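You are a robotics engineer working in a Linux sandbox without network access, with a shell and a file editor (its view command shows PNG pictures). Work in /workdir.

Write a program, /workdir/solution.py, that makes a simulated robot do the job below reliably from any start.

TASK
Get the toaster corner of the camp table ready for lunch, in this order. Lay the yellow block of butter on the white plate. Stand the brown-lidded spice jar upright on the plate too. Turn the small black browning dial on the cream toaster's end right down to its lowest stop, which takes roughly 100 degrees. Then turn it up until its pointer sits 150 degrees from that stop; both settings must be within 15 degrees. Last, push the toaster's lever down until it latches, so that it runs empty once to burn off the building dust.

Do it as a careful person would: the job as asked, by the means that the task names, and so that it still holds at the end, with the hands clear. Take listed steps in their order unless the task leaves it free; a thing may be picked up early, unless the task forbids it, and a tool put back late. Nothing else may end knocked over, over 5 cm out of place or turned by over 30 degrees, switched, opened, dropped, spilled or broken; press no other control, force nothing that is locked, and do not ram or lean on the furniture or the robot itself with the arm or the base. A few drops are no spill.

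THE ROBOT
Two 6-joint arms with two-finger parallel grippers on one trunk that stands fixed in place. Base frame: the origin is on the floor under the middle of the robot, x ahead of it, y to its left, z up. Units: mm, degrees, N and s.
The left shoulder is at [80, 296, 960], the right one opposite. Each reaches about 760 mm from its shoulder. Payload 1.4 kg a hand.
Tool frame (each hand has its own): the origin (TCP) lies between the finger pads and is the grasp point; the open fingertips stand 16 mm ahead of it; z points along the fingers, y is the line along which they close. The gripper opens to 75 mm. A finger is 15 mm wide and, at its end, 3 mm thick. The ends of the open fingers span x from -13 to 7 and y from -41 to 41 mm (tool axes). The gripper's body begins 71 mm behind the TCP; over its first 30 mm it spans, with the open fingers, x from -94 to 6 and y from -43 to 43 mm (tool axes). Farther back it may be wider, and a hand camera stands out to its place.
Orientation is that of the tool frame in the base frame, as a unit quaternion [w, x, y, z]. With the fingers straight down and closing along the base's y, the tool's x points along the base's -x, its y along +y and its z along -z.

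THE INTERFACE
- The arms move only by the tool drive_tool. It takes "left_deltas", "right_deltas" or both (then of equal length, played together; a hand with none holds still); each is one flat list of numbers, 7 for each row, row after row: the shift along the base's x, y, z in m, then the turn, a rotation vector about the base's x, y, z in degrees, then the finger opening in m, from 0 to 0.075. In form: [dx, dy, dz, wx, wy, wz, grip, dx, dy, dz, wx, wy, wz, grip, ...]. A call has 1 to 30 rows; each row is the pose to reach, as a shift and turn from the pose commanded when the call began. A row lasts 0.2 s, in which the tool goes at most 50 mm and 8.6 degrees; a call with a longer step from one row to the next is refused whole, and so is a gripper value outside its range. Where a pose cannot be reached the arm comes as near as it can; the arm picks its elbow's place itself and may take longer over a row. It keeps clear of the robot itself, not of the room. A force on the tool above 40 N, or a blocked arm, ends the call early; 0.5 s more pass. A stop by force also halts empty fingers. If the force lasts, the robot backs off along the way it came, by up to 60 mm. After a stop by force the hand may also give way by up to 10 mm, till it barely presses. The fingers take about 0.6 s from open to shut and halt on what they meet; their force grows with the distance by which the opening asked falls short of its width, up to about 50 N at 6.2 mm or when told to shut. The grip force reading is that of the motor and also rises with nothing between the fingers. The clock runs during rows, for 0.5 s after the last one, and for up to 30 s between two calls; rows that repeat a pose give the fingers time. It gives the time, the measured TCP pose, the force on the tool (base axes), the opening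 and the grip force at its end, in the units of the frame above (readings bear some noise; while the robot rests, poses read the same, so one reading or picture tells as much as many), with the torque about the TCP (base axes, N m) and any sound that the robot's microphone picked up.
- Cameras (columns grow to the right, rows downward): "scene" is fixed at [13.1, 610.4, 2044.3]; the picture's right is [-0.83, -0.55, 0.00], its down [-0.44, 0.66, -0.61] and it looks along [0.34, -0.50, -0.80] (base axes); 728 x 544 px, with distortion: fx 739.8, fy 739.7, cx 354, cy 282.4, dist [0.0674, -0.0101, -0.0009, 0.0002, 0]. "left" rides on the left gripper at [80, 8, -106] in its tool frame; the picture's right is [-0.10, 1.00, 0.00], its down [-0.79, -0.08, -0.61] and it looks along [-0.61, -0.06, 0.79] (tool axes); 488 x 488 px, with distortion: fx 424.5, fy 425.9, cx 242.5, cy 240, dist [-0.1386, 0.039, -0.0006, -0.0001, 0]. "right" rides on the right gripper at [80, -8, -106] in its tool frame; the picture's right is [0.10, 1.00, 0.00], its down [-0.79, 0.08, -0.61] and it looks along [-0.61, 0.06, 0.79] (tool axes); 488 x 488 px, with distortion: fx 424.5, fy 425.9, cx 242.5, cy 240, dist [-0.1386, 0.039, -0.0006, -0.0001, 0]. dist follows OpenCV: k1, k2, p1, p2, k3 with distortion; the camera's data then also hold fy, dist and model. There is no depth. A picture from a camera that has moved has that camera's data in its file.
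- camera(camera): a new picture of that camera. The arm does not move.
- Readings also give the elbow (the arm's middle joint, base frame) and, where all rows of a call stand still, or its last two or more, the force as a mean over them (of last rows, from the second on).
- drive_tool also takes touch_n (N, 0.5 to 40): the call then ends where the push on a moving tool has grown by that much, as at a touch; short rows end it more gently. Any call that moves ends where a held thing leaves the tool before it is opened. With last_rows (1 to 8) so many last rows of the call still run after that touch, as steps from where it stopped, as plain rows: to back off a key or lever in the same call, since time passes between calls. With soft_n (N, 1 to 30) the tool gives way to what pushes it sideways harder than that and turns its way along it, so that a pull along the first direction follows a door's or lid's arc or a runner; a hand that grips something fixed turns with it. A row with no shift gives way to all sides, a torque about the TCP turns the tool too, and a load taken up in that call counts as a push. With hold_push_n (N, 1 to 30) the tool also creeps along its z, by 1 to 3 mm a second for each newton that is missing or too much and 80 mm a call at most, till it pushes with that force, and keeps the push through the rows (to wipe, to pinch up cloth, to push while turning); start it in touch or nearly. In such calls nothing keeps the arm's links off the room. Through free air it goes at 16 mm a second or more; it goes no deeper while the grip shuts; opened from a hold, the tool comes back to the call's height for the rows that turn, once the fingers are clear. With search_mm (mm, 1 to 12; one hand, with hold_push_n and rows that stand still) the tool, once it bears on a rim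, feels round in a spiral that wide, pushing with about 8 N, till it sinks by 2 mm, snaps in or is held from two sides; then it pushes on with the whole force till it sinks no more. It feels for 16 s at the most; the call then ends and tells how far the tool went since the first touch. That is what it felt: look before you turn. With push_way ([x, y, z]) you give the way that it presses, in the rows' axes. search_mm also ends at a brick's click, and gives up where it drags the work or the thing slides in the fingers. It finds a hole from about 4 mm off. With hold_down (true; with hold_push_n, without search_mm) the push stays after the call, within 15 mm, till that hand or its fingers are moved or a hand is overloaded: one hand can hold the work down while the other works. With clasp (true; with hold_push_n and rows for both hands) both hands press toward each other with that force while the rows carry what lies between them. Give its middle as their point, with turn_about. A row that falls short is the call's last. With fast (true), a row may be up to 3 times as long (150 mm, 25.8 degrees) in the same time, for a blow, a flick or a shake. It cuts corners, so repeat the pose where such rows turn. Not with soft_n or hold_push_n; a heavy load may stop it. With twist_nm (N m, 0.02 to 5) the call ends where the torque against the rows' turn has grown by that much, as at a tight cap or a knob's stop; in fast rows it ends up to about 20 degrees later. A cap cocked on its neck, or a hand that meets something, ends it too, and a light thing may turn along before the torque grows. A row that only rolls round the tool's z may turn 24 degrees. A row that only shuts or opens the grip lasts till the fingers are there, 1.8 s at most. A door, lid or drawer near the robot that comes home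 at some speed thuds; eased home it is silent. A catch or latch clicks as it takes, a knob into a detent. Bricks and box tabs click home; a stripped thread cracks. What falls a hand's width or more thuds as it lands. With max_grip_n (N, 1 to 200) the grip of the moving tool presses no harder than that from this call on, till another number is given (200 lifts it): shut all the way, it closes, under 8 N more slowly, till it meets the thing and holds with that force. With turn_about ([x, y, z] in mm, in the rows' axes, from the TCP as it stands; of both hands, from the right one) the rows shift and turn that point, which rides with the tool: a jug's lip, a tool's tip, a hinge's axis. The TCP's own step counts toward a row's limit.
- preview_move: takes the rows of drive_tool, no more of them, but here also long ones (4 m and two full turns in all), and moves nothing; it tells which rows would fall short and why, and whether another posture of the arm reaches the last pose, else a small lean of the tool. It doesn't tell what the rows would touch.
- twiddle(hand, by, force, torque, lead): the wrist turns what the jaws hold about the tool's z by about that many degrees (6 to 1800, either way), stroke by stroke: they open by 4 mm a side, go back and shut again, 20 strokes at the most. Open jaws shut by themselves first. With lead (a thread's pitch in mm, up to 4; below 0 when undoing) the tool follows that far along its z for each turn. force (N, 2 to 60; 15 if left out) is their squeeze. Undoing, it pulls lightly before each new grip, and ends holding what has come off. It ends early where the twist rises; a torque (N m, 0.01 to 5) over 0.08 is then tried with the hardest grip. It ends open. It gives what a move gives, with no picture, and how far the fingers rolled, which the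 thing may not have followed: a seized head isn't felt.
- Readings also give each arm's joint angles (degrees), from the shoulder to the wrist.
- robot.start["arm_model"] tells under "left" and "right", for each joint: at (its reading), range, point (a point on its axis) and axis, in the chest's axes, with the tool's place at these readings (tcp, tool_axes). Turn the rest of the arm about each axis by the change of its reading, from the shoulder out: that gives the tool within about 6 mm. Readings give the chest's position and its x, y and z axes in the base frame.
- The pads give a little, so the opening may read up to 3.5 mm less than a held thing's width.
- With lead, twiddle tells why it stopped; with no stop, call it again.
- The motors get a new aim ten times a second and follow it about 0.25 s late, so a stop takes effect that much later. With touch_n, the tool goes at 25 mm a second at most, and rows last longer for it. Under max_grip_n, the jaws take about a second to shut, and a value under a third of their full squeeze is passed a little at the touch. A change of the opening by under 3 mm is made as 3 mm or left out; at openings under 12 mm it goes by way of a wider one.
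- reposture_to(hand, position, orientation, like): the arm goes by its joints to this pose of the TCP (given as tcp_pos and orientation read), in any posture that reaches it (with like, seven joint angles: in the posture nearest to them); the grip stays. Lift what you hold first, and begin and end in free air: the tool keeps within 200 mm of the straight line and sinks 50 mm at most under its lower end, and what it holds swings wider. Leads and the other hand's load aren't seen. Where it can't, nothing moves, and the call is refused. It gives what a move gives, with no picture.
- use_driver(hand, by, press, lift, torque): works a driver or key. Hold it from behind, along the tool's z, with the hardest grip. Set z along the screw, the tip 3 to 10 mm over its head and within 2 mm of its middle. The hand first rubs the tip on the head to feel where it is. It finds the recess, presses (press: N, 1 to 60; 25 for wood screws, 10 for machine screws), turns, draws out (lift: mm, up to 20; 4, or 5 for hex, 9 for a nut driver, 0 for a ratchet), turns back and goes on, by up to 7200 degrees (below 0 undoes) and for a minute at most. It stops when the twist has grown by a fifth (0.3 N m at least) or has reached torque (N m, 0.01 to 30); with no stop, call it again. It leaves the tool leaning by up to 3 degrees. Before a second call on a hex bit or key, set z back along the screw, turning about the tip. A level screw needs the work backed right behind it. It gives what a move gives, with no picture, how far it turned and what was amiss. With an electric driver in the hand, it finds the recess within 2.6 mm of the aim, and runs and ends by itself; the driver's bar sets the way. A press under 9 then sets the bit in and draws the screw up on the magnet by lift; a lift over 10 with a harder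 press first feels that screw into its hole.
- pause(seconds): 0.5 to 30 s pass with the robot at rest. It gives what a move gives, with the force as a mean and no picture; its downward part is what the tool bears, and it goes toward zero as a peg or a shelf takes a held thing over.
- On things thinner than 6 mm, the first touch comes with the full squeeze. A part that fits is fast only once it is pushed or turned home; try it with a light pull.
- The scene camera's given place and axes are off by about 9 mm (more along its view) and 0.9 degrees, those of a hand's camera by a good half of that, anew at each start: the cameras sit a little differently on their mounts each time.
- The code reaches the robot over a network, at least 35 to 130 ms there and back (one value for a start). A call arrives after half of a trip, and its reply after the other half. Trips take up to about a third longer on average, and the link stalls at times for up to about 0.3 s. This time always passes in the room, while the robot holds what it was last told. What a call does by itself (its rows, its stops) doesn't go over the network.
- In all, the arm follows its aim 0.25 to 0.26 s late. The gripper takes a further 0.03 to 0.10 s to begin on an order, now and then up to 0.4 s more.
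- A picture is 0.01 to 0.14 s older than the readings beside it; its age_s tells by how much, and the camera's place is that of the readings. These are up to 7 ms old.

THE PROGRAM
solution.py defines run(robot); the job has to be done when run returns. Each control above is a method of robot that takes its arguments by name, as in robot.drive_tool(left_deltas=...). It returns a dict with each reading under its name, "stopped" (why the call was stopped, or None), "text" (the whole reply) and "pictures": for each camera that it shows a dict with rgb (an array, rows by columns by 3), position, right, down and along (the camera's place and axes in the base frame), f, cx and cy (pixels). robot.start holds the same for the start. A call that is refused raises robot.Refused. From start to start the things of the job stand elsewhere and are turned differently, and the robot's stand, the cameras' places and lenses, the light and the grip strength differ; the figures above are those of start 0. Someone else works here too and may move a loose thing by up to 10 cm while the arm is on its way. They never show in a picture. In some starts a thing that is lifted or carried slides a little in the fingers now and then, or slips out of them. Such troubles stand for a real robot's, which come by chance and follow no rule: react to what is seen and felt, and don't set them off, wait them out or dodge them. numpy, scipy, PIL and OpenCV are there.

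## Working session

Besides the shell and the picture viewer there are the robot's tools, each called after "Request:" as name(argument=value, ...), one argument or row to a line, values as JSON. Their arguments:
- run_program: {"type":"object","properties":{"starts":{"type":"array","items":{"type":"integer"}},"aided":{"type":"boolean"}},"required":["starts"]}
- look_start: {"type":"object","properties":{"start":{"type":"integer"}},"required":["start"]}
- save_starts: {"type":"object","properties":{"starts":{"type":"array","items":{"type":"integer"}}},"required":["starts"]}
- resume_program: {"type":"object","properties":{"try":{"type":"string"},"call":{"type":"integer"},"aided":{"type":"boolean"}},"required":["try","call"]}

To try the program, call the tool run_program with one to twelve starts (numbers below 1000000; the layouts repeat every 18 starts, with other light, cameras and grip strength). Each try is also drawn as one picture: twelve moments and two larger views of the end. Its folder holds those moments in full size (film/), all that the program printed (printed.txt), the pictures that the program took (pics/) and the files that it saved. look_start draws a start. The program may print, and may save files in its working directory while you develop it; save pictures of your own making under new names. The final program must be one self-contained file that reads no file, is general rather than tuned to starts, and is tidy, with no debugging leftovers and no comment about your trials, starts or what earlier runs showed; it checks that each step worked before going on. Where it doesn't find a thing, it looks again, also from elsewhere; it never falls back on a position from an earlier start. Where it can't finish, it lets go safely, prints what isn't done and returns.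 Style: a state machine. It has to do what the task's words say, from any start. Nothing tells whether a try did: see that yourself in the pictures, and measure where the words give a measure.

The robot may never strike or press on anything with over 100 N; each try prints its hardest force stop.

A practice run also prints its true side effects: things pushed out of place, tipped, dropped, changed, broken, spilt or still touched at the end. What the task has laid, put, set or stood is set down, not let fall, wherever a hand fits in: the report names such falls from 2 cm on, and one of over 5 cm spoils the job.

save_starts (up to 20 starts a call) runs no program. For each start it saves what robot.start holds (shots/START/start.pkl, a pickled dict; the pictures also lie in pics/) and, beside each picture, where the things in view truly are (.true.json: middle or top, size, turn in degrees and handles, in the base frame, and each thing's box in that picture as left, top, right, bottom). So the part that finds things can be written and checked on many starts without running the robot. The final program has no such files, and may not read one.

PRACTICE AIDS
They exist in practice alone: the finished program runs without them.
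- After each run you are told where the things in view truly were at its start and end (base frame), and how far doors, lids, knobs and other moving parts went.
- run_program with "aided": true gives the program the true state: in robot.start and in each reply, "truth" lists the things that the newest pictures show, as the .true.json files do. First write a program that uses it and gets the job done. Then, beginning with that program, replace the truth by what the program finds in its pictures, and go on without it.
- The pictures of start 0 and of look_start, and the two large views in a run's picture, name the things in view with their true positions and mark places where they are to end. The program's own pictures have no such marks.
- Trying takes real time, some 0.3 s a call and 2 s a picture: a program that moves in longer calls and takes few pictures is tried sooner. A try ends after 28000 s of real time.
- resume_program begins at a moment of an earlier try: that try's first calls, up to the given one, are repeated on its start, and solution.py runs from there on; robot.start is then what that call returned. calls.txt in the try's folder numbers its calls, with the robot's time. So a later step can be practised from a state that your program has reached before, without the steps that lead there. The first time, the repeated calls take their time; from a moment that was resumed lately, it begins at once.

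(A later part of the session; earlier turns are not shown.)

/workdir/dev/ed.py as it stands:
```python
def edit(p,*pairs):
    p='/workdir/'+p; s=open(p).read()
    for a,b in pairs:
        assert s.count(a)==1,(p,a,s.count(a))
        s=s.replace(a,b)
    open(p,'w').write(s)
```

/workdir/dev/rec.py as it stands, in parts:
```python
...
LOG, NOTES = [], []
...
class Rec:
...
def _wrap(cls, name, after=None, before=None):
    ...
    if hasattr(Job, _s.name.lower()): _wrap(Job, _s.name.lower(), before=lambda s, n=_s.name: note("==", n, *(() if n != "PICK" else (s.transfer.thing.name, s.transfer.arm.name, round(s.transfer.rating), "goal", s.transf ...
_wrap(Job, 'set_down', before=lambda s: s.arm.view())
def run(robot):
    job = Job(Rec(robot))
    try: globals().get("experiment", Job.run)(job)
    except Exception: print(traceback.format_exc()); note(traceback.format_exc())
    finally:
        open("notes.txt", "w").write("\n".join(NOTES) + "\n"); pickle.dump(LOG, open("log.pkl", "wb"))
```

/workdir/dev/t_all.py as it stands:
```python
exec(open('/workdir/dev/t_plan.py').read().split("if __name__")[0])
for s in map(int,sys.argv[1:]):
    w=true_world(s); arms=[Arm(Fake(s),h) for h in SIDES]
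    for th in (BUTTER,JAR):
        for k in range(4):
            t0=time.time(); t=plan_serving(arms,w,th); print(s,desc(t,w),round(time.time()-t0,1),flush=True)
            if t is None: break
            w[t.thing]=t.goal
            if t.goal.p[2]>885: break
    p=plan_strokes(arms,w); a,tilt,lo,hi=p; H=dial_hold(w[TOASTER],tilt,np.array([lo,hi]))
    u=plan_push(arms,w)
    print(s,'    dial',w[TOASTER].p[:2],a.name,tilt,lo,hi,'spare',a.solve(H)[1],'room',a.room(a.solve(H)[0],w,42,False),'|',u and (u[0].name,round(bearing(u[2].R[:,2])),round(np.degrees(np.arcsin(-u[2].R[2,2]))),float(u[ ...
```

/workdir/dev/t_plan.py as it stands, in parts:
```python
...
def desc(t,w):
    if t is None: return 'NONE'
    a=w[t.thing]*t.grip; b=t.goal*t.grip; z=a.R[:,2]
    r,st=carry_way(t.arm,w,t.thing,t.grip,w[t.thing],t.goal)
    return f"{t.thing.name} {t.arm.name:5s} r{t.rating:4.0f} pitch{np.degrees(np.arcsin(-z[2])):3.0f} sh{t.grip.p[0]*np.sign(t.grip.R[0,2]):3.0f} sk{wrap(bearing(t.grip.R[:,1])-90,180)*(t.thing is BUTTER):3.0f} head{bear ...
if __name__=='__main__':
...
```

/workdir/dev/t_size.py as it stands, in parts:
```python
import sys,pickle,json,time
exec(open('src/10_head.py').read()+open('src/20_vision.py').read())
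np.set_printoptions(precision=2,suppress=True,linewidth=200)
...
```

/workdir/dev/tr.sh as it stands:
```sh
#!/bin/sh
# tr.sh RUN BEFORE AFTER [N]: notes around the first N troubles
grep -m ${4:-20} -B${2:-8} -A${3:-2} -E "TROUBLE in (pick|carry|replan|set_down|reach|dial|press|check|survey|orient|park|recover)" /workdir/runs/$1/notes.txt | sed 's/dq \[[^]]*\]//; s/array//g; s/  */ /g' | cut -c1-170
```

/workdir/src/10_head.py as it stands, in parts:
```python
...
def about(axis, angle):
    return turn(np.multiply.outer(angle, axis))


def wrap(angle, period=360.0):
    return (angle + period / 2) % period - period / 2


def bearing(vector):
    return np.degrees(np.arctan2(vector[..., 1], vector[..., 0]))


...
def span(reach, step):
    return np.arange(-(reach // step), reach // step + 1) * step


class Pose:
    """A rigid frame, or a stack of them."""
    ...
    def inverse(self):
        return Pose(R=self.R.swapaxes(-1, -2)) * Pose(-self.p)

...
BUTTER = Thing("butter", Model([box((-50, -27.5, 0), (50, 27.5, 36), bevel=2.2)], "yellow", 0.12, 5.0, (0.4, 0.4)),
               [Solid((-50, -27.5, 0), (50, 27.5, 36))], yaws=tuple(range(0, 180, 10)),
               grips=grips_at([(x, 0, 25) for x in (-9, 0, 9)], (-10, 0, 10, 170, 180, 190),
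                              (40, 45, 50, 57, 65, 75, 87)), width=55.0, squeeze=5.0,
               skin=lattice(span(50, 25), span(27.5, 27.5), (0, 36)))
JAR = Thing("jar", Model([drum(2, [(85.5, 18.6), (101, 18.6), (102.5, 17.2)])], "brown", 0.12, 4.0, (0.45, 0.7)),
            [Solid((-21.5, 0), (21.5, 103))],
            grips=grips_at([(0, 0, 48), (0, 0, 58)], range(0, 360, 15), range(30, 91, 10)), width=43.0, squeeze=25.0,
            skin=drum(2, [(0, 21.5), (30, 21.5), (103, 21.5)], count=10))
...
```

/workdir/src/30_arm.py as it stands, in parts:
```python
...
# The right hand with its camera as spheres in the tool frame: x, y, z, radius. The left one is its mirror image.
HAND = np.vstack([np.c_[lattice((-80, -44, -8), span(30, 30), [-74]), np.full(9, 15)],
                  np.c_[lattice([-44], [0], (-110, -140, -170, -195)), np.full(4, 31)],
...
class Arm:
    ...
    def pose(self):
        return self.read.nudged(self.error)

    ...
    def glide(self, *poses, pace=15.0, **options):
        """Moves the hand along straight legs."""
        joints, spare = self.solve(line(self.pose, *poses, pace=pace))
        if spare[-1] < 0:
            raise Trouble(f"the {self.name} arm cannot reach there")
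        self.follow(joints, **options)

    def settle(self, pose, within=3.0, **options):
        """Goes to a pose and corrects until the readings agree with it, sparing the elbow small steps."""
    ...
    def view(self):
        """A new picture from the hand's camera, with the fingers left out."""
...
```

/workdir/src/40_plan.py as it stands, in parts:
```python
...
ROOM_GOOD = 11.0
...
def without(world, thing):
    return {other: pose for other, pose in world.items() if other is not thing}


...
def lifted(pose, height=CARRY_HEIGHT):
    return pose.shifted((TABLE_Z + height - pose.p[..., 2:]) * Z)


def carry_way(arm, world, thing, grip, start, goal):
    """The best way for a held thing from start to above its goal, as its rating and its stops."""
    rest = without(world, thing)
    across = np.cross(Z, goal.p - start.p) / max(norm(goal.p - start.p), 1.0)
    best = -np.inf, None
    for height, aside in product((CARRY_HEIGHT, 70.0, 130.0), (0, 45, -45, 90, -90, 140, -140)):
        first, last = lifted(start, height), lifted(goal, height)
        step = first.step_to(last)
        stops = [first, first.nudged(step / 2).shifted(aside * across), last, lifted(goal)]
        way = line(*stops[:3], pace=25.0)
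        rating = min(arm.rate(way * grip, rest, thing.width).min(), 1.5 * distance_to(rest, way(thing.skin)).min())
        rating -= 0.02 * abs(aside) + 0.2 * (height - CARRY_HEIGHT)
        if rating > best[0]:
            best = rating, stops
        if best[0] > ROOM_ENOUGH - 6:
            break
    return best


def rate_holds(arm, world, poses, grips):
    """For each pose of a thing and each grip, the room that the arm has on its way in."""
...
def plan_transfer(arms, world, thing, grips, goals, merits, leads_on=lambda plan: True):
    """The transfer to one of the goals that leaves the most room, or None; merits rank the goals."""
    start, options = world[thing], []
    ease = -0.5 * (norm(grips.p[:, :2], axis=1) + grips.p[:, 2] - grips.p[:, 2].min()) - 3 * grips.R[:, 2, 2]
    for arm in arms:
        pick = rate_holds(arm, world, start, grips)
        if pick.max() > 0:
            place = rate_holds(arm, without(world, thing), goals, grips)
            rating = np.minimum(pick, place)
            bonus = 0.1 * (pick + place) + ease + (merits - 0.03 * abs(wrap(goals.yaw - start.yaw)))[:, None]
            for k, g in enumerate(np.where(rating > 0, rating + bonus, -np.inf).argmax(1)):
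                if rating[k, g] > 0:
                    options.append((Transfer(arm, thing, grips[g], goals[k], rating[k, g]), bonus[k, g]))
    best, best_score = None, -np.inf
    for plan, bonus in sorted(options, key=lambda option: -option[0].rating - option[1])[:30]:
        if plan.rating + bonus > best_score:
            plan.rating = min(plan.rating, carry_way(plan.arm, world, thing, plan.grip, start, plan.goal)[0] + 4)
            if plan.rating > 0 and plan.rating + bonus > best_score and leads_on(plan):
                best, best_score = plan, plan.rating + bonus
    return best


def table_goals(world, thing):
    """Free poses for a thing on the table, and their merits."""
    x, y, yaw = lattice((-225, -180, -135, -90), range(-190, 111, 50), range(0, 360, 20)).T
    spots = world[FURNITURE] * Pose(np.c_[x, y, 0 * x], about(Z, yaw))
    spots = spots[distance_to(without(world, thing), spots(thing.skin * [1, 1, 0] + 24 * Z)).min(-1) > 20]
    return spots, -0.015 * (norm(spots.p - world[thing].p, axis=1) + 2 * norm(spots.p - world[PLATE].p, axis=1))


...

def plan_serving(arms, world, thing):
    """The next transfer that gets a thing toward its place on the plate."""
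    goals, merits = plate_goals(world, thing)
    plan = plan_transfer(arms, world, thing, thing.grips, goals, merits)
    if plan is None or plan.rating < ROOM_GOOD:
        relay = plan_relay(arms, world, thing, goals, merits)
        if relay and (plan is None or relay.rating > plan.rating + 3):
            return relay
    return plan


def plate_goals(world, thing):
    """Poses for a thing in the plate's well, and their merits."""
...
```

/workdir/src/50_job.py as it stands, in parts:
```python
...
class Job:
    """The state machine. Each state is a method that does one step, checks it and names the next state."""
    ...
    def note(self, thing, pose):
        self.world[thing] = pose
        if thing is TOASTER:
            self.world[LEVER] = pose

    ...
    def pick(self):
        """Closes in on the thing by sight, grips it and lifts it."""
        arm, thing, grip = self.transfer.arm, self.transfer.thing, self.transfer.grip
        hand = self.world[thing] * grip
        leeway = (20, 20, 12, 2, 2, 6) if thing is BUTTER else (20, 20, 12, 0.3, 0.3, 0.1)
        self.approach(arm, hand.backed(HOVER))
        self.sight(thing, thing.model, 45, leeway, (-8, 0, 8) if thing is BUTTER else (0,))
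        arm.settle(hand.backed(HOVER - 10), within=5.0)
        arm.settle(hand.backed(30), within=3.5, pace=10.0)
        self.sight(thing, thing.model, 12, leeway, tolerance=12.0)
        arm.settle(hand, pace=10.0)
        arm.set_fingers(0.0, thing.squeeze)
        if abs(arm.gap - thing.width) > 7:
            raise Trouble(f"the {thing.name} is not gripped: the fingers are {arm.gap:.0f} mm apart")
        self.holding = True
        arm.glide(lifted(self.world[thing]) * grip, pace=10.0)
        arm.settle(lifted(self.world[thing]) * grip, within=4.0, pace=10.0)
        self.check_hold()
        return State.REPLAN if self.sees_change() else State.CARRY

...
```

```bash
cd /workdir; python3 -c "
import json
d=json.load(open('shots/17/pics/000_scene.true.json'))
for t in d['things']:
    if any(k in t['name'] for k in ('butter','jar','lid','plate')): print(t)
"
cat > /tmp/e.py <<'EOF'
exec(open('dev/ed.py').read())
edit('src/10_head.py',
("""(-10, 0, 10, 170, 180, 190),""","""np.r_[span(16, 8), 180 + span(16, 8)],"""),
("""[(0, 0, 48), (0, 0, 58)], range(0, 360, 15), range(30, 91, 10))""","""[(0, 0, 50), (0, 0, 58)], range(0, 360, 15), (30, 35, 40, 50, 60, 75))"""),
)
edit('src/30_arm.py',("span(30, 30), [-74])","span(30, 30), [-80])"))
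edit('src/40_plan.py',
("""def plan_serving(arms, world, thing):
    \"\"\"The next transfer that gets a thing toward its place on the plate.\"\"\"
    goals, merits = plate_goals(world, thing)
""","""def plan_clearing(arms, world):
    \"\"\"A transfer that takes the jar out of the way to the butter, or None if it is not in the way.\"\"\"
    def access(world):
        return max(rate_holds(arm, world, world[BUTTER], BUTTER.grips).max() for arm in arms)

    if access(world) > ROOM_GOOD + 2 or access(without(world, JAR)) < access(world) + 4:
        return None
    spots, nearness = table_goals(world, JAR)
    gains = {place: access({**world, JAR: Pose(place)}) - access(world) for place in set(map(tuple, spots.p))}
    gain = np.array([gains[tuple(place)] for place in spots.p])
    return plan_transfer(arms, world, JAR, JAR.grips, spots[gain > 3], (gain + nearness)[gain > 3])


def plan_serving(arms, world, thing):
    \"\"\"The next transfer that gets a thing toward its place on the plate.\"\"\"
    clearing = plan_clearing(arms, world) if thing is BUTTER else None
    if clearing and clearing.rating > ROOM_GOOD:
        return clearing
    goals, merits = plate_goals(world, thing)
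"""))
EOF
python3 /tmp/e.py; sed -i 's/if t.goal.p\[2\]>885: break/if t.goal.p[2]>885 and t.thing is th: break/' dev/t_all.py; sed -i 's/sh{t.grip.p\[0\]/z{t.grip.p[2]:.0f} sh{t.grip.p[0]/' dev/t_plan.py
(python3 dev/t_all.py 0 1 2 3 4 5 6 7 8 > /tmp/a.txt & python3 dev/t_all.py 9 10 11 12 13 14 15 16 17 > /tmp/b.txt; wait; cat /tmp/a.txt /tmp/b.txt | grep -v dial)
```

```text
{'name': 'butter', 'centre': [542.0, 11.0, 898.0], 'size': [100.0, 55.0, 36.0], 'yaw': -139.0, 'tilt': 0, 'foot_top_z': [880.0, 916.0], 'box': [358, 354, 436, 429]}
{'name': 'dinner plate', 'centre': [510.0, 230.0, 892.0], 'size': [270.0, 266.0, 25.0], 'yaw': 180.0, 'tilt': 0, 'foot_top_z': [880.0, 905.0], 'box': [277, 225, 449, 343]}
{'name': 'spice jar', 'centre': [426.0, -117.0, 930.0], 'size': [43.0, 43.0, 100.0], 'yaw': -4.0, 'tilt': 0, 'foot_top_z': [880.0, 980.0], 'box': [294, 444, 331, 498]}
{'name': 'lid', 'centre': [426.0, -117.0, 974.0], 'size': [39.0, 39.0, 18.0], 'yaw': -4.0, 'tilt': 0, 'foot_top_z': [965.0, 983.0], 'box': [294, 421, 328, 458]}
0 butter left  r  20 pitch 50 z25 sh -0 sk  0 head   11->   10 sp  27, 175 at[-4.9 27.6] way 25 h43 as0 1.9
0 jar right r  25 pitch 35 z58 sh  0 sk  0 head   30->   75 sp 139,  56 at[  8. -36.] way 25 h43 as0 0.9
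1 butter right r  19 pitch 65 z25 sh -0 sk -8 head   43->   -8 sp  26,  77 at('TABLE', array([ 531.3, -220. ])) way 15 h43 as0 16.8
1 butter right r  11 pitch 45 z25 sh -9 sk  0 head   -0->   40 sp 171,  20 at[ 18.  -21.4] way  7 h43 as0 1.0
1 jar left  r  25 pitch 35 z58 sh  0 sk -0 head  -15->  -15 sp  97, 143 at[-24.  28.] way 21 h43 as140 0.7
2 butter right r  19 pitch 57 z25 sh -0 sk  0 head   54->   20 sp 104,  54 at('TABLE', array([486.3,  30. ])) way 25 h43 as0 12.3
2 butter left  r  21 pitch 50 z25 sh -0 sk  0 head   20->   20 sp  69, 160 at[-9.6 26.3] way 25 h43 as0 1.5
2 jar left  r  19 pitch 40 z50 sh  0 sk -0 head  -30->  -30 sp  57, 162 at[ 20. -32.] way 24 h43 as0 0.6
3 butter left  r  18 pitch 50 z25 sh -0 sk  8 head  -70->  -22 sp  18, 101 at[14.  24.2] way 22 h43 as45 1.1
3 jar left  r  25 pitch 35 z58 sh  0 sk -0 head  -15->   30 sp  35, 130 at[-20. -32.] way 25 h43 as0 0.6
4 butter left  r  21 pitch 50 z25 sh  0 sk  0 head  -13->  -10 sp 102, 153 at[ 4.9 27.6] way 25 h43 as0 1.8
4 jar right r  25 pitch 35 z58 sh  0 sk  0 head   45->   45 sp 130,  50 at[ -8. -36.] way 24 h43 as0 0.9
5 butter left  r  21 pitch 50 z25 sh  0 sk  0 head  -56->  -20 sp  69, 173 at[ 9.6 26.3] way 25 h43 as0 2.2
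5 jar right r  25 pitch 35 z58 sh  0 sk  0 head   30->   45 sp 101, 127 at[-20. -32.] way 25 h43 as0 1.1
6 butter right r  17 pitch 65 z25 sh  0 sk  0 head   67->   20 sp  67,  37 at('TABLE', array([531.3, -70. ])) way 20 h43 as0 9.9
6 butter right r  21 pitch 50 z25 sh  0 sk  0 head   20->   40 sp 101,  38 at[-18.   21.4] way 24 h43 as0 2.6
6 jar right r  19 pitch 40 z50 sh  0 sk  0 head    0->    0 sp 181,  35 at[ 24. -28.] way 21 h43 as0 1.0
7 butter left  r  12 pitch 40 z25 sh -9 sk -8 head  -20->  -18 sp  27, 136 at[ 4.9 27.6] way 25 h43 as0 1.0
7 jar right r  25 pitch 35 z58 sh  0 sk  0 head   30->   45 sp 122,  54 at[ -8. -36.] way 24 h43 as0 0.3
8 butter left  r  21 pitch 50 z25 sh -0 sk  0 head   27->   20 sp  43, 160 at[-9.6 26.3] way 25 h43 as0 1.7
8 jar left  r  19 pitch 40 z50 sh  0 sk -0 head  -30->  -30 sp  75, 162 at[ 20. -32.] way 24 h43 as0 0.7
9 butter right r  21 pitch 50 z25 sh  0 sk  0 head   36->   40 sp 122,  35 at[-18.   21.4] way 21 h43 as0 0.7
9 jar right r  19 pitch 40 z50 sh  0 sk  0 head    0->    0 sp 160,  31 at[ 24. -28.] way 16 h43 as0 1.0
10 butter left  r  21 pitch 50 z25 sh  0 sk  0 head  -14->  -10 sp  84, 177 at[ 4.9 27.6] way 25 h43 as0 2.2
10 jar right r  25 pitch 35 z58 sh  0 sk  0 head   15->   45 sp 176, 103 at[ -8. -36.] way 25 h43 as0 1.0
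11 butter right r  15 pitch 65 z25 sh  0 sk  0 head  -29->  -20 sp  30,  57 at('TABLE', array([441.3, -20. ])) way 11 h43 as0 6.2
11 butter left  r  21 pitch 50 z25 sh  0 sk  0 head  -20->  -20 sp 118, 158 at[ 9.6 26.3] way 25 h43 as0 1.8
11 jar right r  25 pitch 35 z58 sh  0 sk  0 head   30->   45 sp 131,  81 at[-20. -32.] way 25 h43 as0 1.0
12 butter left  r  19 pitch 57 z25 sh  0 sk  8 head  -70->  -22 sp  83,  73 at[14.  24.2] way 25 h43 as0 1.1
12 jar left  r  25 pitch 35 z58 sh  0 sk -0 head  -15->   30 sp  36, 130 at[-20. -32.] way 25 h43 as0 0.6
13 butter left  r  21 pitch 50 z25 sh -0 sk  0 head  -58->  -10 sp 121, 147 at[ 4.9 27.6] way 25 h43 as0 1.4
13 jar right r  25 pitch 30 z58 sh  0 sk  0 head   45->   45 sp  93,  35 at[ -8. -36.] way 23 h43 as0 0.7
14 butter left  r  14 pitch 45 z25 sh  0 sk -8 head  -21->  -18 sp 143, 130 at[ 4.9 27.6] way 25 h43 as0 1.8
14 jar right r  25 pitch 35 z58 sh  0 sk  0 head   45->   45 sp 182,  64 at[ -8. -36.] way 24 h43 as0 0.9
15 butter left  r  21 pitch 50 z25 sh  0 sk  0 head  -81->  -20 sp  84, 138 at[ 9.6 26.3] way 25 h43 as0 1.6
15 jar right r  25 pitch 35 z58 sh  0 sk  0 head   45->   45 sp 149,  91 at[-20. -32.] way 24 h43 as0 0.8
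16 butter left  r  17 pitch 50 z25 sh -0 sk  8 head  -77->  -12 sp  25, 144 at[ 9.6 26.3] way 23 h43 as0 1.7
16 jar right r  25 pitch 35 z58 sh  0 sk  0 head   45->   45 sp 153, 103 at[-20. -32.] way 24 h43 as0 0.9
17 butter left  r  11 pitch 45 z25 sh -0 sk-16 head   25->   -6 sp  20, 179 at[-4.9 27.6] way 25 h43 as0 1.4
17 jar left  r  19 pitch 40 z50 sh  0 sk -0 head  -30->  -30 sp  97, 172 at[  8. -36.] way 24 h43 as0 0.7
```

```bash
cd /workdir; cat > /tmp/e.py <<'EOF'
exec(open('dev/ed.py').read())
edit('src/40_plan.py',
("""    if access(world) > ROOM_GOOD + 2 or access(without(world, JAR)) < access(world) + 4:
        return None
    spots, nearness = table_goals(world, JAR)
    gains = {place: access({**world, JAR: Pose(place)}) - access(world) for place in set(map(tuple, spots.p))}
""","""    now = access(world)
    if now > ROOM_GOOD or access(without(world, JAR)) < now + 4:
        return None
    spots, nearness = table_goals(world, JAR)
    gains = {place: access({**world, JAR: Pose(place)}) - now for place in set(map(tuple, spots.p))}
"""),
("""def carry_way(""","""def squared(thing, grips):
    \"\"\"The grips once the closing fingers have turned the butter's sides square to themselves.\"\"\"
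    skew = wrap(bearing(grips.R[..., 1]) - 90, 180) if thing is BUTTER else 0.0
    return Pose(grips.p, about(Z, -skew) @ grips.R)


def carry_way("""),
("""    start, options = world[thing], []
""","""    start, options, holds = world[thing], [], squared(thing, grips)
"""),
("""place = rate_holds(arm, without(world, thing), goals, grips)""","""place = rate_holds(arm, without(world, thing), goals, holds)"""),
("""            plan.rating = min(plan.rating, carry_way(plan.arm, world, thing, plan.grip, start, plan.goal)[0] + 4)
""","""            hold = squared(thing, plan.grip)
            carry = carry_way(plan.arm, world, thing, hold, start * plan.grip * hold.inverse(), plan.goal)[0]
            plan.rating = min(plan.rating, carry + 4)
"""),
)
edit('src/50_job.py',
("""        self.holding = True
        arm.glide(lifted(self.world[thing]) * grip, pace=10.0)
        arm.settle(lifted(self.world[thing]) * grip, within=4.0, pace=10.0)
""","""        self.holding, self.transfer.grip = True, squared(thing, grip)
        arm.glide(lifted(self.world[thing]) * grip, pace=10.0)
        arm.settle(lifted(self.world[thing]) * grip, within=4.0, pace=10.0)
"""))
edit('dev/rec.py',
("""_wrap(Job, 'set_down', before=lambda s: s.arm.view())
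""","""def _held(arm, tag):
    arm.view(); LOG[-1].update(held=tag, hand=(arm.pose.p, arm.pose.R), grip=(JOB.transfer.grip.p, JOB.transfer.grip.R), thing=JOB.transfer.thing.name)
    T = LOG[-1]["reply"].get("truth") or []
    if isinstance(T, dict): T = T.get("things") or sum((v if isinstance(v, list) else v.get("things", []) for v in T.values()), [])
    for t in T:
        if t["name"] == {"butter": "butter", "jar": "lid"}[JOB.transfer.thing.name]:
            note("  HELD", tag, t["name"], "centre-tcp", np.array(t["centre"]) - arm.pose.p, "tilt", t["tilt"], "foot", t["foot_top_z"], "box", t.get("box"), "gap", arm.gap)
_wrap(Job, 'set_down', before=lambda s: _held(s.arm, "carried"))
_wrap(Job, 'carry', before=lambda s: _held(s.arm, "lifted"))
_wrap(Job, 'lower', lambda s, *a, **k: _held(s.arm, "lowered"))
_wrap(Arm, 'set_fingers', lambda s, r, pre, opening, squeeze=200, **k: opening == 0 and squeeze in (BUTTER.squeeze, JAR.squeeze) and _held(s, "gripped"))
"""),
("""    job = Job(Rec(robot))
""","""    global JOB
    job = JOB = Job(Rec(robot))
"""))
EOF
python3 /tmp/e.py; python3 dev/t_all.py 3 17 7; dev/build.sh dev/rec.py
```

```text
3 butter left  r  18 pitch 50 z25 sh -0 sk  8 head  -70->  -12 sp  18, 110 at[ 9.6 26.3] way 20 h43 as45 1.3
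3 jar left  r  25 pitch 35 z58 sh  0 sk -0 head  -15->   45 sp  35,  89 at[-20. -32.] way 24 h43 as0 0.7
3     dial [716.3  20. ] right 30 25.0 72.5 spare [ 8.8 53.7] room [4.4 2.6] | ('left', 0, 12, 33.0, 26.0)
17 butter left  r  11 pitch 45 z25 sh -0 sk-16 head   25->   -6 sp  20, 179 at[-4.9 27.6] way 25 h43 as0 1.6
17 jar left  r  19 pitch 40 z50 sh  0 sk -0 head  -30->  -30 sp  97, 172 at[  8. -36.] way 24 h43 as0 0.8
17     dial [666.3  20. ] right 32 20.0 67.5 spare [38.8 94.8] room [8.9 7.1] | ('left', -5, 25, 32.0, 26.0)
7 butter left  r  11 pitch 45 z25 sh -9 sk-16 head  -28->  -26 sp  14, 114 at[ 4.9 27.6] way 18 h43 as140 1.1
7 jar right r  25 pitch 35 z58 sh  0 sk  0 head   30->   45 sp 122,  54 at[ -8. -36.] way 24 h43 as0 0.2
7     dial [716.3 -80. ] right 32 20.0 67.5 spare [36.1 76.5] room [8.9 7.1] | ('right', 5, 15, 30.0, 25.0)
```

Request:
run_program(
  starts=[11,17,5,8],
  aided=true,
)

```text
start 11: the program ran to its end; ended at 489 s after 258 calls; force stops 0; side effects: none; picture: runs/017_start11/film.png
truly, at the start (base frame, mm): butter middle [538.0, -125.0, 898.0], turned -29.0 degrees; dinner plate middle [495.0, 162.0, 892.0], turned 91.0 degrees; spice jar middle [438.0, -139.0, 930.0], turned -136.0 degrees; toaster browning dial middle [662.0, 20.0, 918.0], turned to 100.0 degrees (shut 0.0, open 250.0); toaster lever middle [771.0, 50.0, 1006.0], slid to -0.0 (shut 0.0, open 76.0); lid middle [438.0, -139.0, 974.0], turned -136.0 degrees; green hand towel middle [689.0, -472.0, 913.0], its own corners [[818.0, -299.0, 913.0], [576.0, -296.0, 913.0], [567.0, -637.0, 913.0], [810.0, -640.0, 913.0]], 100% lying open; toaster cancel button middle [665.0, 80.0, 918.0], slid to -0.0 (shut 0.0, open 2.0)
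truly, at the end (base frame, mm): butter middle [495.0, 181.0, 904.0], turned -9.0 degrees; dinner plate middle [495.0, 162.0, 892.0], turned 91.0 degrees; spice jar middle [472.0, 111.0, 936.0], turned -152.0 degrees; toaster browning dial middle [661.0, 22.0, 918.0], turned to 149.8 degrees (shut 0.0, open 250.0); toaster lever middle [771.0, 51.0, 931.0], slid to 75.4 (shut 0.0, open 76.0); lid middle [472.0, 111.0, 981.0], turned -152.0 degrees
truly, parts that move: toaster browning dial turns from 0 (shut) to 250 (open) degrees: 100 at the start, -0 to 149.8 on the way, 149.8 at the end; toaster lever slides from 0 (shut) to 76 (open) mm: -0 at the start, -0 to 75.4 on the way, 75.4 at the end; toaster cancel button slides from 0 (shut) to 2 (open) mm: -0 at the start, -0 to -0 on the way, -0 at the end
PICK: the left arm was stopped: stopped in row 5 (left hand): the held thing left the tool; the commanded pose is now the measured one
CARRY: the butter has slipped out of the fingers
done: butter laid on the plate
PARK: the left arm finds no clear way
done: spice jar stood on the plate
done: dial turned down to its stop
done: dial turned up by 150 degrees
done: lever latched

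start 17: the program ran to its end; ended at 388 s after 180 calls; force stops 0; side effects: spice jar tipped; spice jar was dropped, not set down; picture: runs/017_start17/film.png
truly, at the start (base frame, mm): butter middle [542.0, 11.0, 898.0], turned -139.0 degrees; dinner plate middle [510.0, 230.0, 892.0], turned 180.0 degrees; spice jar middle [426.0, -117.0, 930.0], turned -4.0 degrees; toaster browning dial middle [662.0, 20.0, 918.0], turned to 100.0 degrees (shut 0.0, open 250.0); toaster lever middle [771.0, 50.0, 1006.0], slid to -0.0 (shut 0.0, open 76.0); microwave timer dial middle [380.0, 426.0, 977.0], turned to 0.0 degrees (shut 0.0, open 300.0); lid middle [426.0, -117.0, 974.0], turned -4.0 degrees; microwave power dial middle [380.0, 426.0, 1074.0], turned to 180.0 degrees (shut 0.0, open 180.0); microwave door middle [408.0, 656.0, 1021.0], turned to 0.0 degrees (shut 0.0, open 100.0); slice of bread middle [588.0, 418.0, 1157.0]; toaster cancel button middle [665.0, 80.0, 918.0], slid to -0.0 (shut 0.0, open 2.0)
truly, at the end (base frame, mm): butter middle [505.0, 259.0, 904.0], turned -171.0 degrees; dinner plate middle [510.0, 230.0, 892.0], turned 180.0 degrees; toaster browning dial middle [662.0, 20.0, 918.0], turned to 100.0 degrees (shut 0.0, open 250.0); toaster lever middle [771.0, 50.0, 1006.0], slid to -0.0 (shut 0.0, open 76.0); microwave timer dial middle [380.0, 426.0, 977.0], turned to 0.0 degrees (shut 0.0, open 300.0); microwave power dial middle [380.0, 426.0, 1074.0], turned to 180.0 degrees (shut 0.0, open 180.0); microwave door middle [408.0, 656.0, 1021.0], turned to 0.0 degrees (shut 0.0, open 100.0)
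truly, parts that move: toaster browning dial turns from 0 (shut) to 250 (open) degrees: 100 at the start, 100 to 100 on the way, 100 at the end; toaster lever slides from 0 (shut) to 76 (open) mm: -0 at the start, -0 to -0 on the way, -0 at the end; microwave timer dial turns from 0 (shut) to 300 (open) degrees: 0 at the start, 0 to 0 on the way, 0 at the end; microwave power dial turns from 0 (shut) to 180 (open) degrees: 180 at the start, 180 to 180 on the way, 180 at the end; microwave door turns from 0 (shut) to 100 (open) degrees: 0 at the start, 0 to 0 on the way, 0 at the end; toaster cancel button slides from 0 (shut) to 2 (open) mm: -0 at the start, -0 to -0 on the way, -0 at the end
PICK: the right arm was stopped: stopped in row 3 (right hand): the held thing left the tool; the commanded pose is now the measured one
done: butter laid on the plate
PICK: the left arm was stopped: stopped in row 1 (left hand): the held thing left the tool; the commanded pose is now the measured one
SURVEY: the jar is nowhere in sight
SURVEY: the jar is nowhere in sight
SURVEY: the jar is nowhere in sight
SURVEY: the jar is nowhere in sight
SURVEY: the jar is nowhere in sight
SURVEY: the jar is nowhere in sight
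not done: spice jar stood on the plate; dial turned down to its stop; dial turned up by 150 degrees; lever latched

start 5: the program ran to its end; ended at 319 s after 153 calls; force stops 0; side effects: none; picture: runs/017_start5/film.png
truly, at the start (base frame, mm): butter middle [435.0, -113.0, 898.0], turned -56.0 degrees; dinner plate middle [466.0, 120.0, 892.0], turned 90.0 degrees; spice jar middle [400.0, -242.0, 930.0], turned -9.0 degrees; toaster browning dial middle [612.0, -80.0, 918.0], turned to 100.0 degrees (shut 0.0, open 250.0); toaster lever middle [721.0, -50.0, 1006.0], slid to -0.0 (shut 0.0, open 76.0); microwave power dial middle [330.0, 327.0, 1074.0], turned to 180.0 degrees (shut 0.0, open 180.0); microwave timer dial middle [330.0, 327.0, 977.0], turned to 0.0 degrees (shut 0.0, open 300.0); slice of bread middle [538.0, 332.0, 1157.0]; lid middle [400.0, -242.0, 974.0], turned -9.0 degrees; microwave door middle [358.0, 556.0, 1021.0], turned to 0.0 degrees (shut 0.0, open 100.0); green hand towel middle [639.0, -572.0, 913.0], its own corners [[768.0, -399.0, 913.0], [526.0, -396.0, 913.0], [517.0, -737.0, 913.0], [760.0, -740.0, 913.0]], 100% lying open
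truly, at the end (base frame, mm): butter middle [477.0, 146.0, 904.0], turned -21.0 degrees; dinner plate middle [466.0, 120.0, 892.0], turned 90.0 degrees; spice jar middle [448.0, 89.0, 936.0], turned 6.0 degrees; toaster browning dial middle [611.0, -79.0, 918.0], turned to 150.2 degrees (shut 0.0, open 250.0); toaster lever middle [721.0, -50.0, 931.0], slid to 75.4 (shut 0.0, open 76.0); lid middle [448.0, 89.0, 981.0], turned 6.0 degrees; slice of bread middle [538.0, 332.0, 1157.0]
truly, parts that move: toaster browning dial turns from 0 (shut) to 250 (open) degrees: 100 at the start, 0 to 150.3 on the way, 150.2 at the end; toaster lever slides from 0 (shut) to 76 (open) mm: -0 at the start, -0 to 75.4 on the way, 75.4 at the end; microwave power dial turns from 0 (shut) to 180 (open) degrees: 180 at the start, 180 to 180 on the way, 180 at the end; microwave timer dial turns from 0 (shut) to 300 (open) degrees: 0 at the start, 0 to 0 on the way, 0 at the end; microwave door turns from 0 (shut) to 100 (open) degrees: 0 at the start, 0 to 0 on the way, 0 at the end; toaster cancel button slides from 0 (shut) to 2 (open) mm: -0 at the start, -0 to -0 on the way, -0 at the end
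PARK: the left arm finds no clear way
PARK: the left arm finds no clear way
done: butter laid on the plate
done: spice jar stood on the plate
done: dial turned down to its stop
done: dial turned up by 150 degrees
done: lever latched

start 8: the program ran to its end; ended at 370 s after 192 calls; force stops 0; side effects: none; picture: runs/017_start8/film.png
truly, at the start (base frame, mm): butter middle [472.0, 0.0, 898.0], turned -153.0 degrees; dinner plate middle [510.0, 230.0, 892.0], turned 180.0 degrees; spice jar middle [449.0, -130.0, 930.0], turned 89.0 degrees; toaster lever middle [771.0, 50.0, 1006.0], slid to -0.0 (shut 0.0, open 76.0); lid middle [449.0, -130.0, 974.0], turned 89.0 degrees; microwave door middle [408.0, 656.0, 1021.0], turned to 0.0 degrees (shut 0.0, open 100.0); green hand towel middle [689.0, -472.0, 913.0], its own corners [[818.0, -299.0, 913.0], [576.0, -296.0, 913.0], [567.0, -637.0, 913.0], [810.0, -640.0, 913.0]], 100% lying open; toaster cancel button middle [665.0, 80.0, 918.0], slid to -0.0 (shut 0.0, open 2.0)
truly, at the end (base frame, mm): butter middle [503.0, 253.0, 904.0], turned -160.0 degrees; dinner plate middle [510.0, 230.0, 892.0], turned -180.0 degrees; spice jar middle [526.0, 188.0, 936.0], turned 90.0 degrees; toaster browning dial middle [662.0, 21.0, 918.0], turned to 150.2 degrees (shut 0.0, open 250.0); toaster lever middle [771.0, 51.0, 931.0], slid to 75.4 (shut 0.0, open 76.0); microwave timer dial middle [380.0, 426.0, 977.0], turned to 0.0 degrees (shut 0.0, open 300.0); microwave power dial middle [380.0, 426.0, 1074.0], turned to 180.0 degrees (shut 0.0, open 180.0); lid middle [526.0, 188.0, 981.0], turned 90.0 degrees; microwave door middle [408.0, 656.0, 1021.0], turned to 0.0 degrees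 (shut 0.0, open 100.0)
truly, parts that move: toaster lever slides from 0 (shut) to 76 (open) mm: -0 at the start, -0 to 75.4 on the way, 75.4 at the end; microwave door turns from 0 (shut) to 100 (open) degrees: 0 at the start, 0 to 0 on the way, 0 at the end; toaster cancel button slides from 0 (shut) to 2 (open) mm: -0 at the start, -0 to -0 on the way, -0 at the end; toaster browning dial turns from 0 (shut) to 250 (open) degrees: 100 at the start, -0 to 151.5 on the way, 150.2 at the end; microwave timer dial turns from 0 (shut) to 300 (open) degrees: 0 at the start, 0 to 0 on the way, 0 at the end; microwave power dial turns from 0 (shut) to 180 (open) degrees: 180 at the start, 180 to 180 on the way, 180 at the end
done: butter laid on the plate
done: spice jar stood on the plate
done: dial turned down to its stop
done: dial turned up by 150 degrees
done: lever latched
```

```bash
cd /workdir; for s in 11 17 5 8; do echo == $s; grep -E "HELD|== PICK|TROUBLE in (pick|carry|park|set_down)" runs/017_start$s/notes.txt | sed 's/  */ /g' | cut -c1-170; done; dev/tr.sh 017_start17 7 8 2
```

```text
== 11
[15] == PICK butter right 13 goal [451.3 -6.1 880. ]
[24] HELD gripped butter centre-tcp [ 0.3 -21.1 -4.2] tilt 0 foot [880.0, 916.0] box None gap 52.6
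[28] HELD lifted butter centre-tcp [ 0.2 -21.6 -4.9] tilt 1 foot [924.0, 961.0] box None gap 52.6
[31] HELD carried butter centre-tcp [ 1.7 -24.7 -5.8] tilt 1 foot [921.0, 958.0] box None gap 52.6
[40] HELD lowered butter centre-tcp [ 0.5 -23.6 -3.4] tilt 0 foot [880.0, 916.0] box None gap 52.6
[46] == PICK butter left 19 goal [511.8 203.7 886. ]
[55] HELD gripped butter centre-tcp [-10. -14.6 -8.8] tilt 0 foot [880.0, 916.0] box None gap 55.0
[56] TROUBLE in pick the left arm was stopped: stopped in row 5 (left hand): the held thing left the tool; the commanded pose is now the measured one
[57] HELD lifted butter centre-tcp [-15.6 -12.8 -50.1] tilt 0 foot [880.0, 916.0] box None gap 30.8
[58] TROUBLE in carry the butter has slipped out of the fingers
[58] TROUBLE in carry the butter has slipped out of the fingers
[63] == PICK butter left 19 goal [507.1 204.9 886. ]
[73] HELD gripped butter centre-tcp [-12.5 -16.1 -11.3] tilt 0 foot [880.0, 916.0] box None gap 52.3
[77] HELD lifted butter centre-tcp [-12.8 -15.4 -11.7] tilt 1 foot [914.0, 953.0] box None gap 52.3
[80] HELD carried butter centre-tcp [-15.6 -23.1 -11.1] tilt 3 foot [919.0, 960.0] box None gap 52.3
[88] HELD lowered butter centre-tcp [-14.9 -22.1 -8.4] tilt 1 foot [886.0, 923.0] box None gap 52.6
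[93] == PICK jar left 24 goal [490.3 137.4 886. ]
[103] HELD gripped lid centre-tcp [ -9. -16.3 37.8] tilt 0 foot [965.0, 984.0] box None gap 42.5
[107] HELD lifted lid centre-tcp [ -9.2 -17.1 35.6] tilt 0 foot [1009.0, 1027.0] box None gap 42.5
[111] HELD carried lid centre-tcp [-14.7 -24.9 46.6] tilt 3 foot [1014.0, 1035.0] box None gap 42.5
[120] HELD lowered lid centre-tcp [-15.4 -22.7 48.7] tilt 3 foot [971.0, 992.0] box None gap 42.5
[122] TROUBLE in park the left arm finds no clear way
== 17
[15] == PICK butter right 15 goal [524.2 33. 880. ]
[25] HELD gripped butter centre-tcp [ 6.1 -4.1 -6.7] tilt 0 foot [880.0, 916.0] box None gap 54.9
[26] TROUBLE in pick the right arm was stopped: stopped in row 3 (right hand): the held thing left the tool; the commanded pose is now the measured one
[27] HELD lifted butter centre-tcp [ 7.1 -4.4 -17.4] tilt 0 foot [880.0, 916.0] box None gap 51.1
[31] HELD carried butter centre-tcp [ 5. -1. -19.5] tilt 2 foot [909.0, 949.0] box None gap 51.1
[37] HELD lowered butter centre-tcp [ 6.4 -4.5 -17.4] tilt 0 foot [880.0, 916.0] box None gap 51.1
[42] == PICK butter left 21 goal [494.2 263.4 886. ]
[54] HELD gripped butter centre-tcp [ 8.3 -0.7 -4.6] tilt 0 foot [880.0, 916.0] box None gap 52.1
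[58] HELD lifted butter centre-tcp [ 8.2 -1.1 -6.2] tilt 1 foot [924.0, 960.0] box None gap 52.1
[61] HELD carried butter centre-tcp [ 5.9 -5.4 -3. ] tilt 1 foot [926.0, 963.0] box None gap 52.1
[69] HELD lowered butter centre-tcp [ 6.5 -3.3 -1. ] tilt 1 foot [886.0, 923.0] box None gap 52.1
[74] == PICK jar left 23 goal [507.1 199.8 886. ]
[83] HELD gripped lid centre-tcp [ 7.6 2. 32.2] tilt 0 foot [965.0, 984.0] box None gap 42.5
[86] TROUBLE in pick the left arm was stopped: stopped in row 1 (left hand): the held thing left the tool; the commanded pose is now the measured one
== 5
[14] == PICK butter left 21 goal [485.8 161.5 886. ]
[23] HELD gripped butter centre-tcp [-12.9 -13.4 -8.7] tilt 0 foot [880.0, 916.0] box None gap 52.3
[27] HELD lifted butter centre-tcp [-12.8 -13.6 -11.1] tilt 3 foot [920.0, 961.0] box None gap 52.3
[30] HELD carried butter centre-tcp [-12.6 -15.4 -9.1] tilt 3 foot [919.0, 960.0] box None gap 52.3
[38] HELD lowered butter centre-tcp [-12.2 -14.9 -6.8] tilt 0 foot [886.0, 922.0] box None gap 52.3
[40] TROUBLE in park the left arm finds no clear way
[42] TROUBLE in park the left arm finds no clear way
[46] == PICK jar right 25 goal [456.2 103.2 886. ]
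[54] HELD gripped lid centre-tcp [-10.2 -13.8 37.2] tilt 0 foot [965.0, 984.0] box None gap 42.1
[58] HELD lifted lid centre-tcp [-10.8 -12.6 36.6] tilt 0 foot [1005.0, 1024.0] box None gap 42.1
[61] HELD carried lid centre-tcp [-10.6 -16.1 33. ] tilt 1 foot [1005.0, 1025.0] box None gap 42.1
[68] HELD lowered lid centre-tcp [ -9.6 -16.5 33.8] tilt 1 foot [972.0, 990.0] box None gap 42.1
== 8
[13] == PICK butter left 20 goal [503.6 263.3 886. ]
[27] HELD gripped butter centre-tcp [-3. -7.3 -5.4] tilt 0 foot [880.0, 916.0] box None gap 52.1
[32] HELD lifted butter centre-tcp [-2.9 -6.1 -7. ] tilt 1 foot [923.0, 960.0] box None gap 52.1
[35] HELD carried butter centre-tcp [ -5.1 -11.7 -7.5] tilt 2 foot [922.0, 961.0] box None gap 52.1
[43] HELD lowered butter centre-tcp [ -4.4 -11.7 -5.5] tilt 2 foot [886.0, 924.0] box None gap 52.1
[48] == PICK jar left 24 goal [529.2 200.8 886. ]
[57] HELD gripped lid centre-tcp [-5.4 -5.7 35.5] tilt 0 foot [965.0, 984.0] box None gap 42.6
[61] HELD lifted lid centre-tcp [-4.3 -4.7 34.3] tilt 0 foot [1007.0, 1026.0] box None gap 42.6
[64] HELD carried lid centre-tcp [ -5.9 -10.5 38. ] tilt 2 foot [1010.0, 1029.0] box None gap 42.6
[72] HELD lowered lid centre-tcp [-5.2 -8.7 37.8] tilt 2 foot [971.0, 991.0] box None gap 42.6
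[21] r t70 n1 at [515. 5. 929.] off [-0.4 0.8 1.4 0.1 -0. 0.3] strain [-0.2 0.1 -0.1 0.1 0. 0.1] F [3. 4. 2.] gap 75.0 0.0
[22] locate yellow 1 (([536.1, 12.3, 880.8]), 43.3, [0.98, 0.65])
[22] correct right by [-3.6 1.6 -0.9 -0.9 -0.6 -0.7] error [-11.9 -0.1 0.8 -2.5 -0.2 4. ]
[23] r t71 n4 at [532. 11. 903.] off [-0.6 -1.5 -2.4 -0. 0.1 -0.3] strain [-0.1 0.1 -0.4 0.2 -0.1 -0.2] F [-6. -4. -0.] gap 75.0 0.0
[24] r t75 n8 at [535. 14. 904.] off [ 2.2 2.4 1.4 0.5 -0.5 0.6] strain [-0.1 -0.1 -0.1 0.8 0.4 0.3] F [-2. -1. -0.] gap 54.9 3.2
[25] HELD gripped butter centre-tcp [ 6.1 -4.1 -6.7] tilt 0 foot [880.0, 916.0] box None gap 54.9
[26] TROUBLE in follow the right arm was stopped: stopped in row 3 (right hand): the held thing left the tool; the commanded pose is now the measured one
[26] TROUBLE in pick the right arm was stopped: stopped in row 3 (right hand): the held thing left the tool; the commanded pose is now the measured one
[26] == RECOVER
[26] == REPLAN
[27] HELD lifted butter centre-tcp [ 7.1 -4.4 -17.4] tilt 0 foot [880.0, 916.0] box None gap 51.1
[27] == CARRY
[28] r t79 n8 at [518. 30. 936.] off [ -6.6 -3.3 -11.7 -1.4 1.7 0.3] strain [-0.1 -0.3 -1. -0.9 -0.1 0.1] F [ 2. 0. -1.] gap 51.1 8.0
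[29] r t80 n1 at [527. 32. 948.] off [ 2.3 -1. 0.2 0.2 -0.2 -0.2] strain [ 0.1 -0.4 -1. -0.5 -0. 0. ] F [ 9. 8. -0.] gap 51.1 7.9
[30] locate bright 1 None
[30] locate brown 1 (([ 418.5, -119.6, 885. ]), -4.5, [1.0, 0.97])
--
[80] correct left by [-3.3 -0.1 0.4 0.4 -0.2 0. ] error [-5.8 -0.5 -6. 1.3 2.3 1.6]
[81] l t175 n4 at [ 418. -117. 940.] off [-0.3 -1.2 2.5 0.2 -0.3 0.2] strain [-0.2 0.1 -0.3 0.5 -0.6 0.1] F [-3. 4. 0.] gap 75.0 0.1
[82] l t179 n8 at [ 420. -119. 943.] off [ 1.6 -2. 2.2 -0.5 -0.1 -0.2] strain [-0.1 -0.1 0.3 0.5 -0.2 0.2] F [-1. 1. 1.] gap 42.5 21.3
[83] HELD gripped lid centre-tcp [ 7.6 2. 32.2] tilt 0 foot [965.0, 984.0] box None gap 42.5
[84] l t181 n4 at [ 416. -111. 971.] off [-2.6 4.7 -9.7 1.5 1.1 -0. ] strain [ 0.1 -0.1 -1.1 0.2 0. 0.3] F [-0. 0. -4.] gap 42.5 21.7
[85] l t182 n2 at [ 420. -118. 985.] off [ 1.2 -2. 3.8 -0.2 -0.3 0.1] strain [ 0. -0.3 -0.2 -0.1 -0.1 0.2] F [-1. 1. -2.] gap 42.8 0.1
[86] TROUBLE in follow the left arm was stopped: stopped in row 1 (left hand): the held thing left the tool; the commanded pose is now the measured one
[86] TROUBLE in pick the left arm was stopped: stopped in row 1 (left hand): the held thing left the tool; the commanded pose is now the measured one
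[86] == RECOVER
[87] l t185 n2 at [ 423. -119. 991.] off [-0.3 -0.3 0.2 -0.1 -0. -0.2] strain [-0. 0.1 -0.1 0.1 0.1 0.1] F [-1. -0. -0.] gap 74.4 0.0
[88] l t188 n11 at [ 376. -84. 1047.] off [ 1.4 1. 0.1 -0.2 -0.1 -0.2] strain [ 0.3 0.2 -0.4 0.5 0.4 0.3] F [ 3. -4. 2.] gap 74.4 0.0
[88] == PARK
[90] l t200 n50 at [169. 299. 984.] off [-2.4 -0.8 2. 0.3 -0.2 -0.4] strain [-0.5 0.8 -0.1 -0.2 0. -0. ] F [1. 0. 3.] gap 74.4 0.1
[90] == SURVEY
[91] locate dark 3 (([659. , 23.2, 881. ]), 0.1, [1.0, 0.95])
[91] locate bright 1 (([498.6, 230.6, 884.9]), -0.5, [1.0, 0.97])
```

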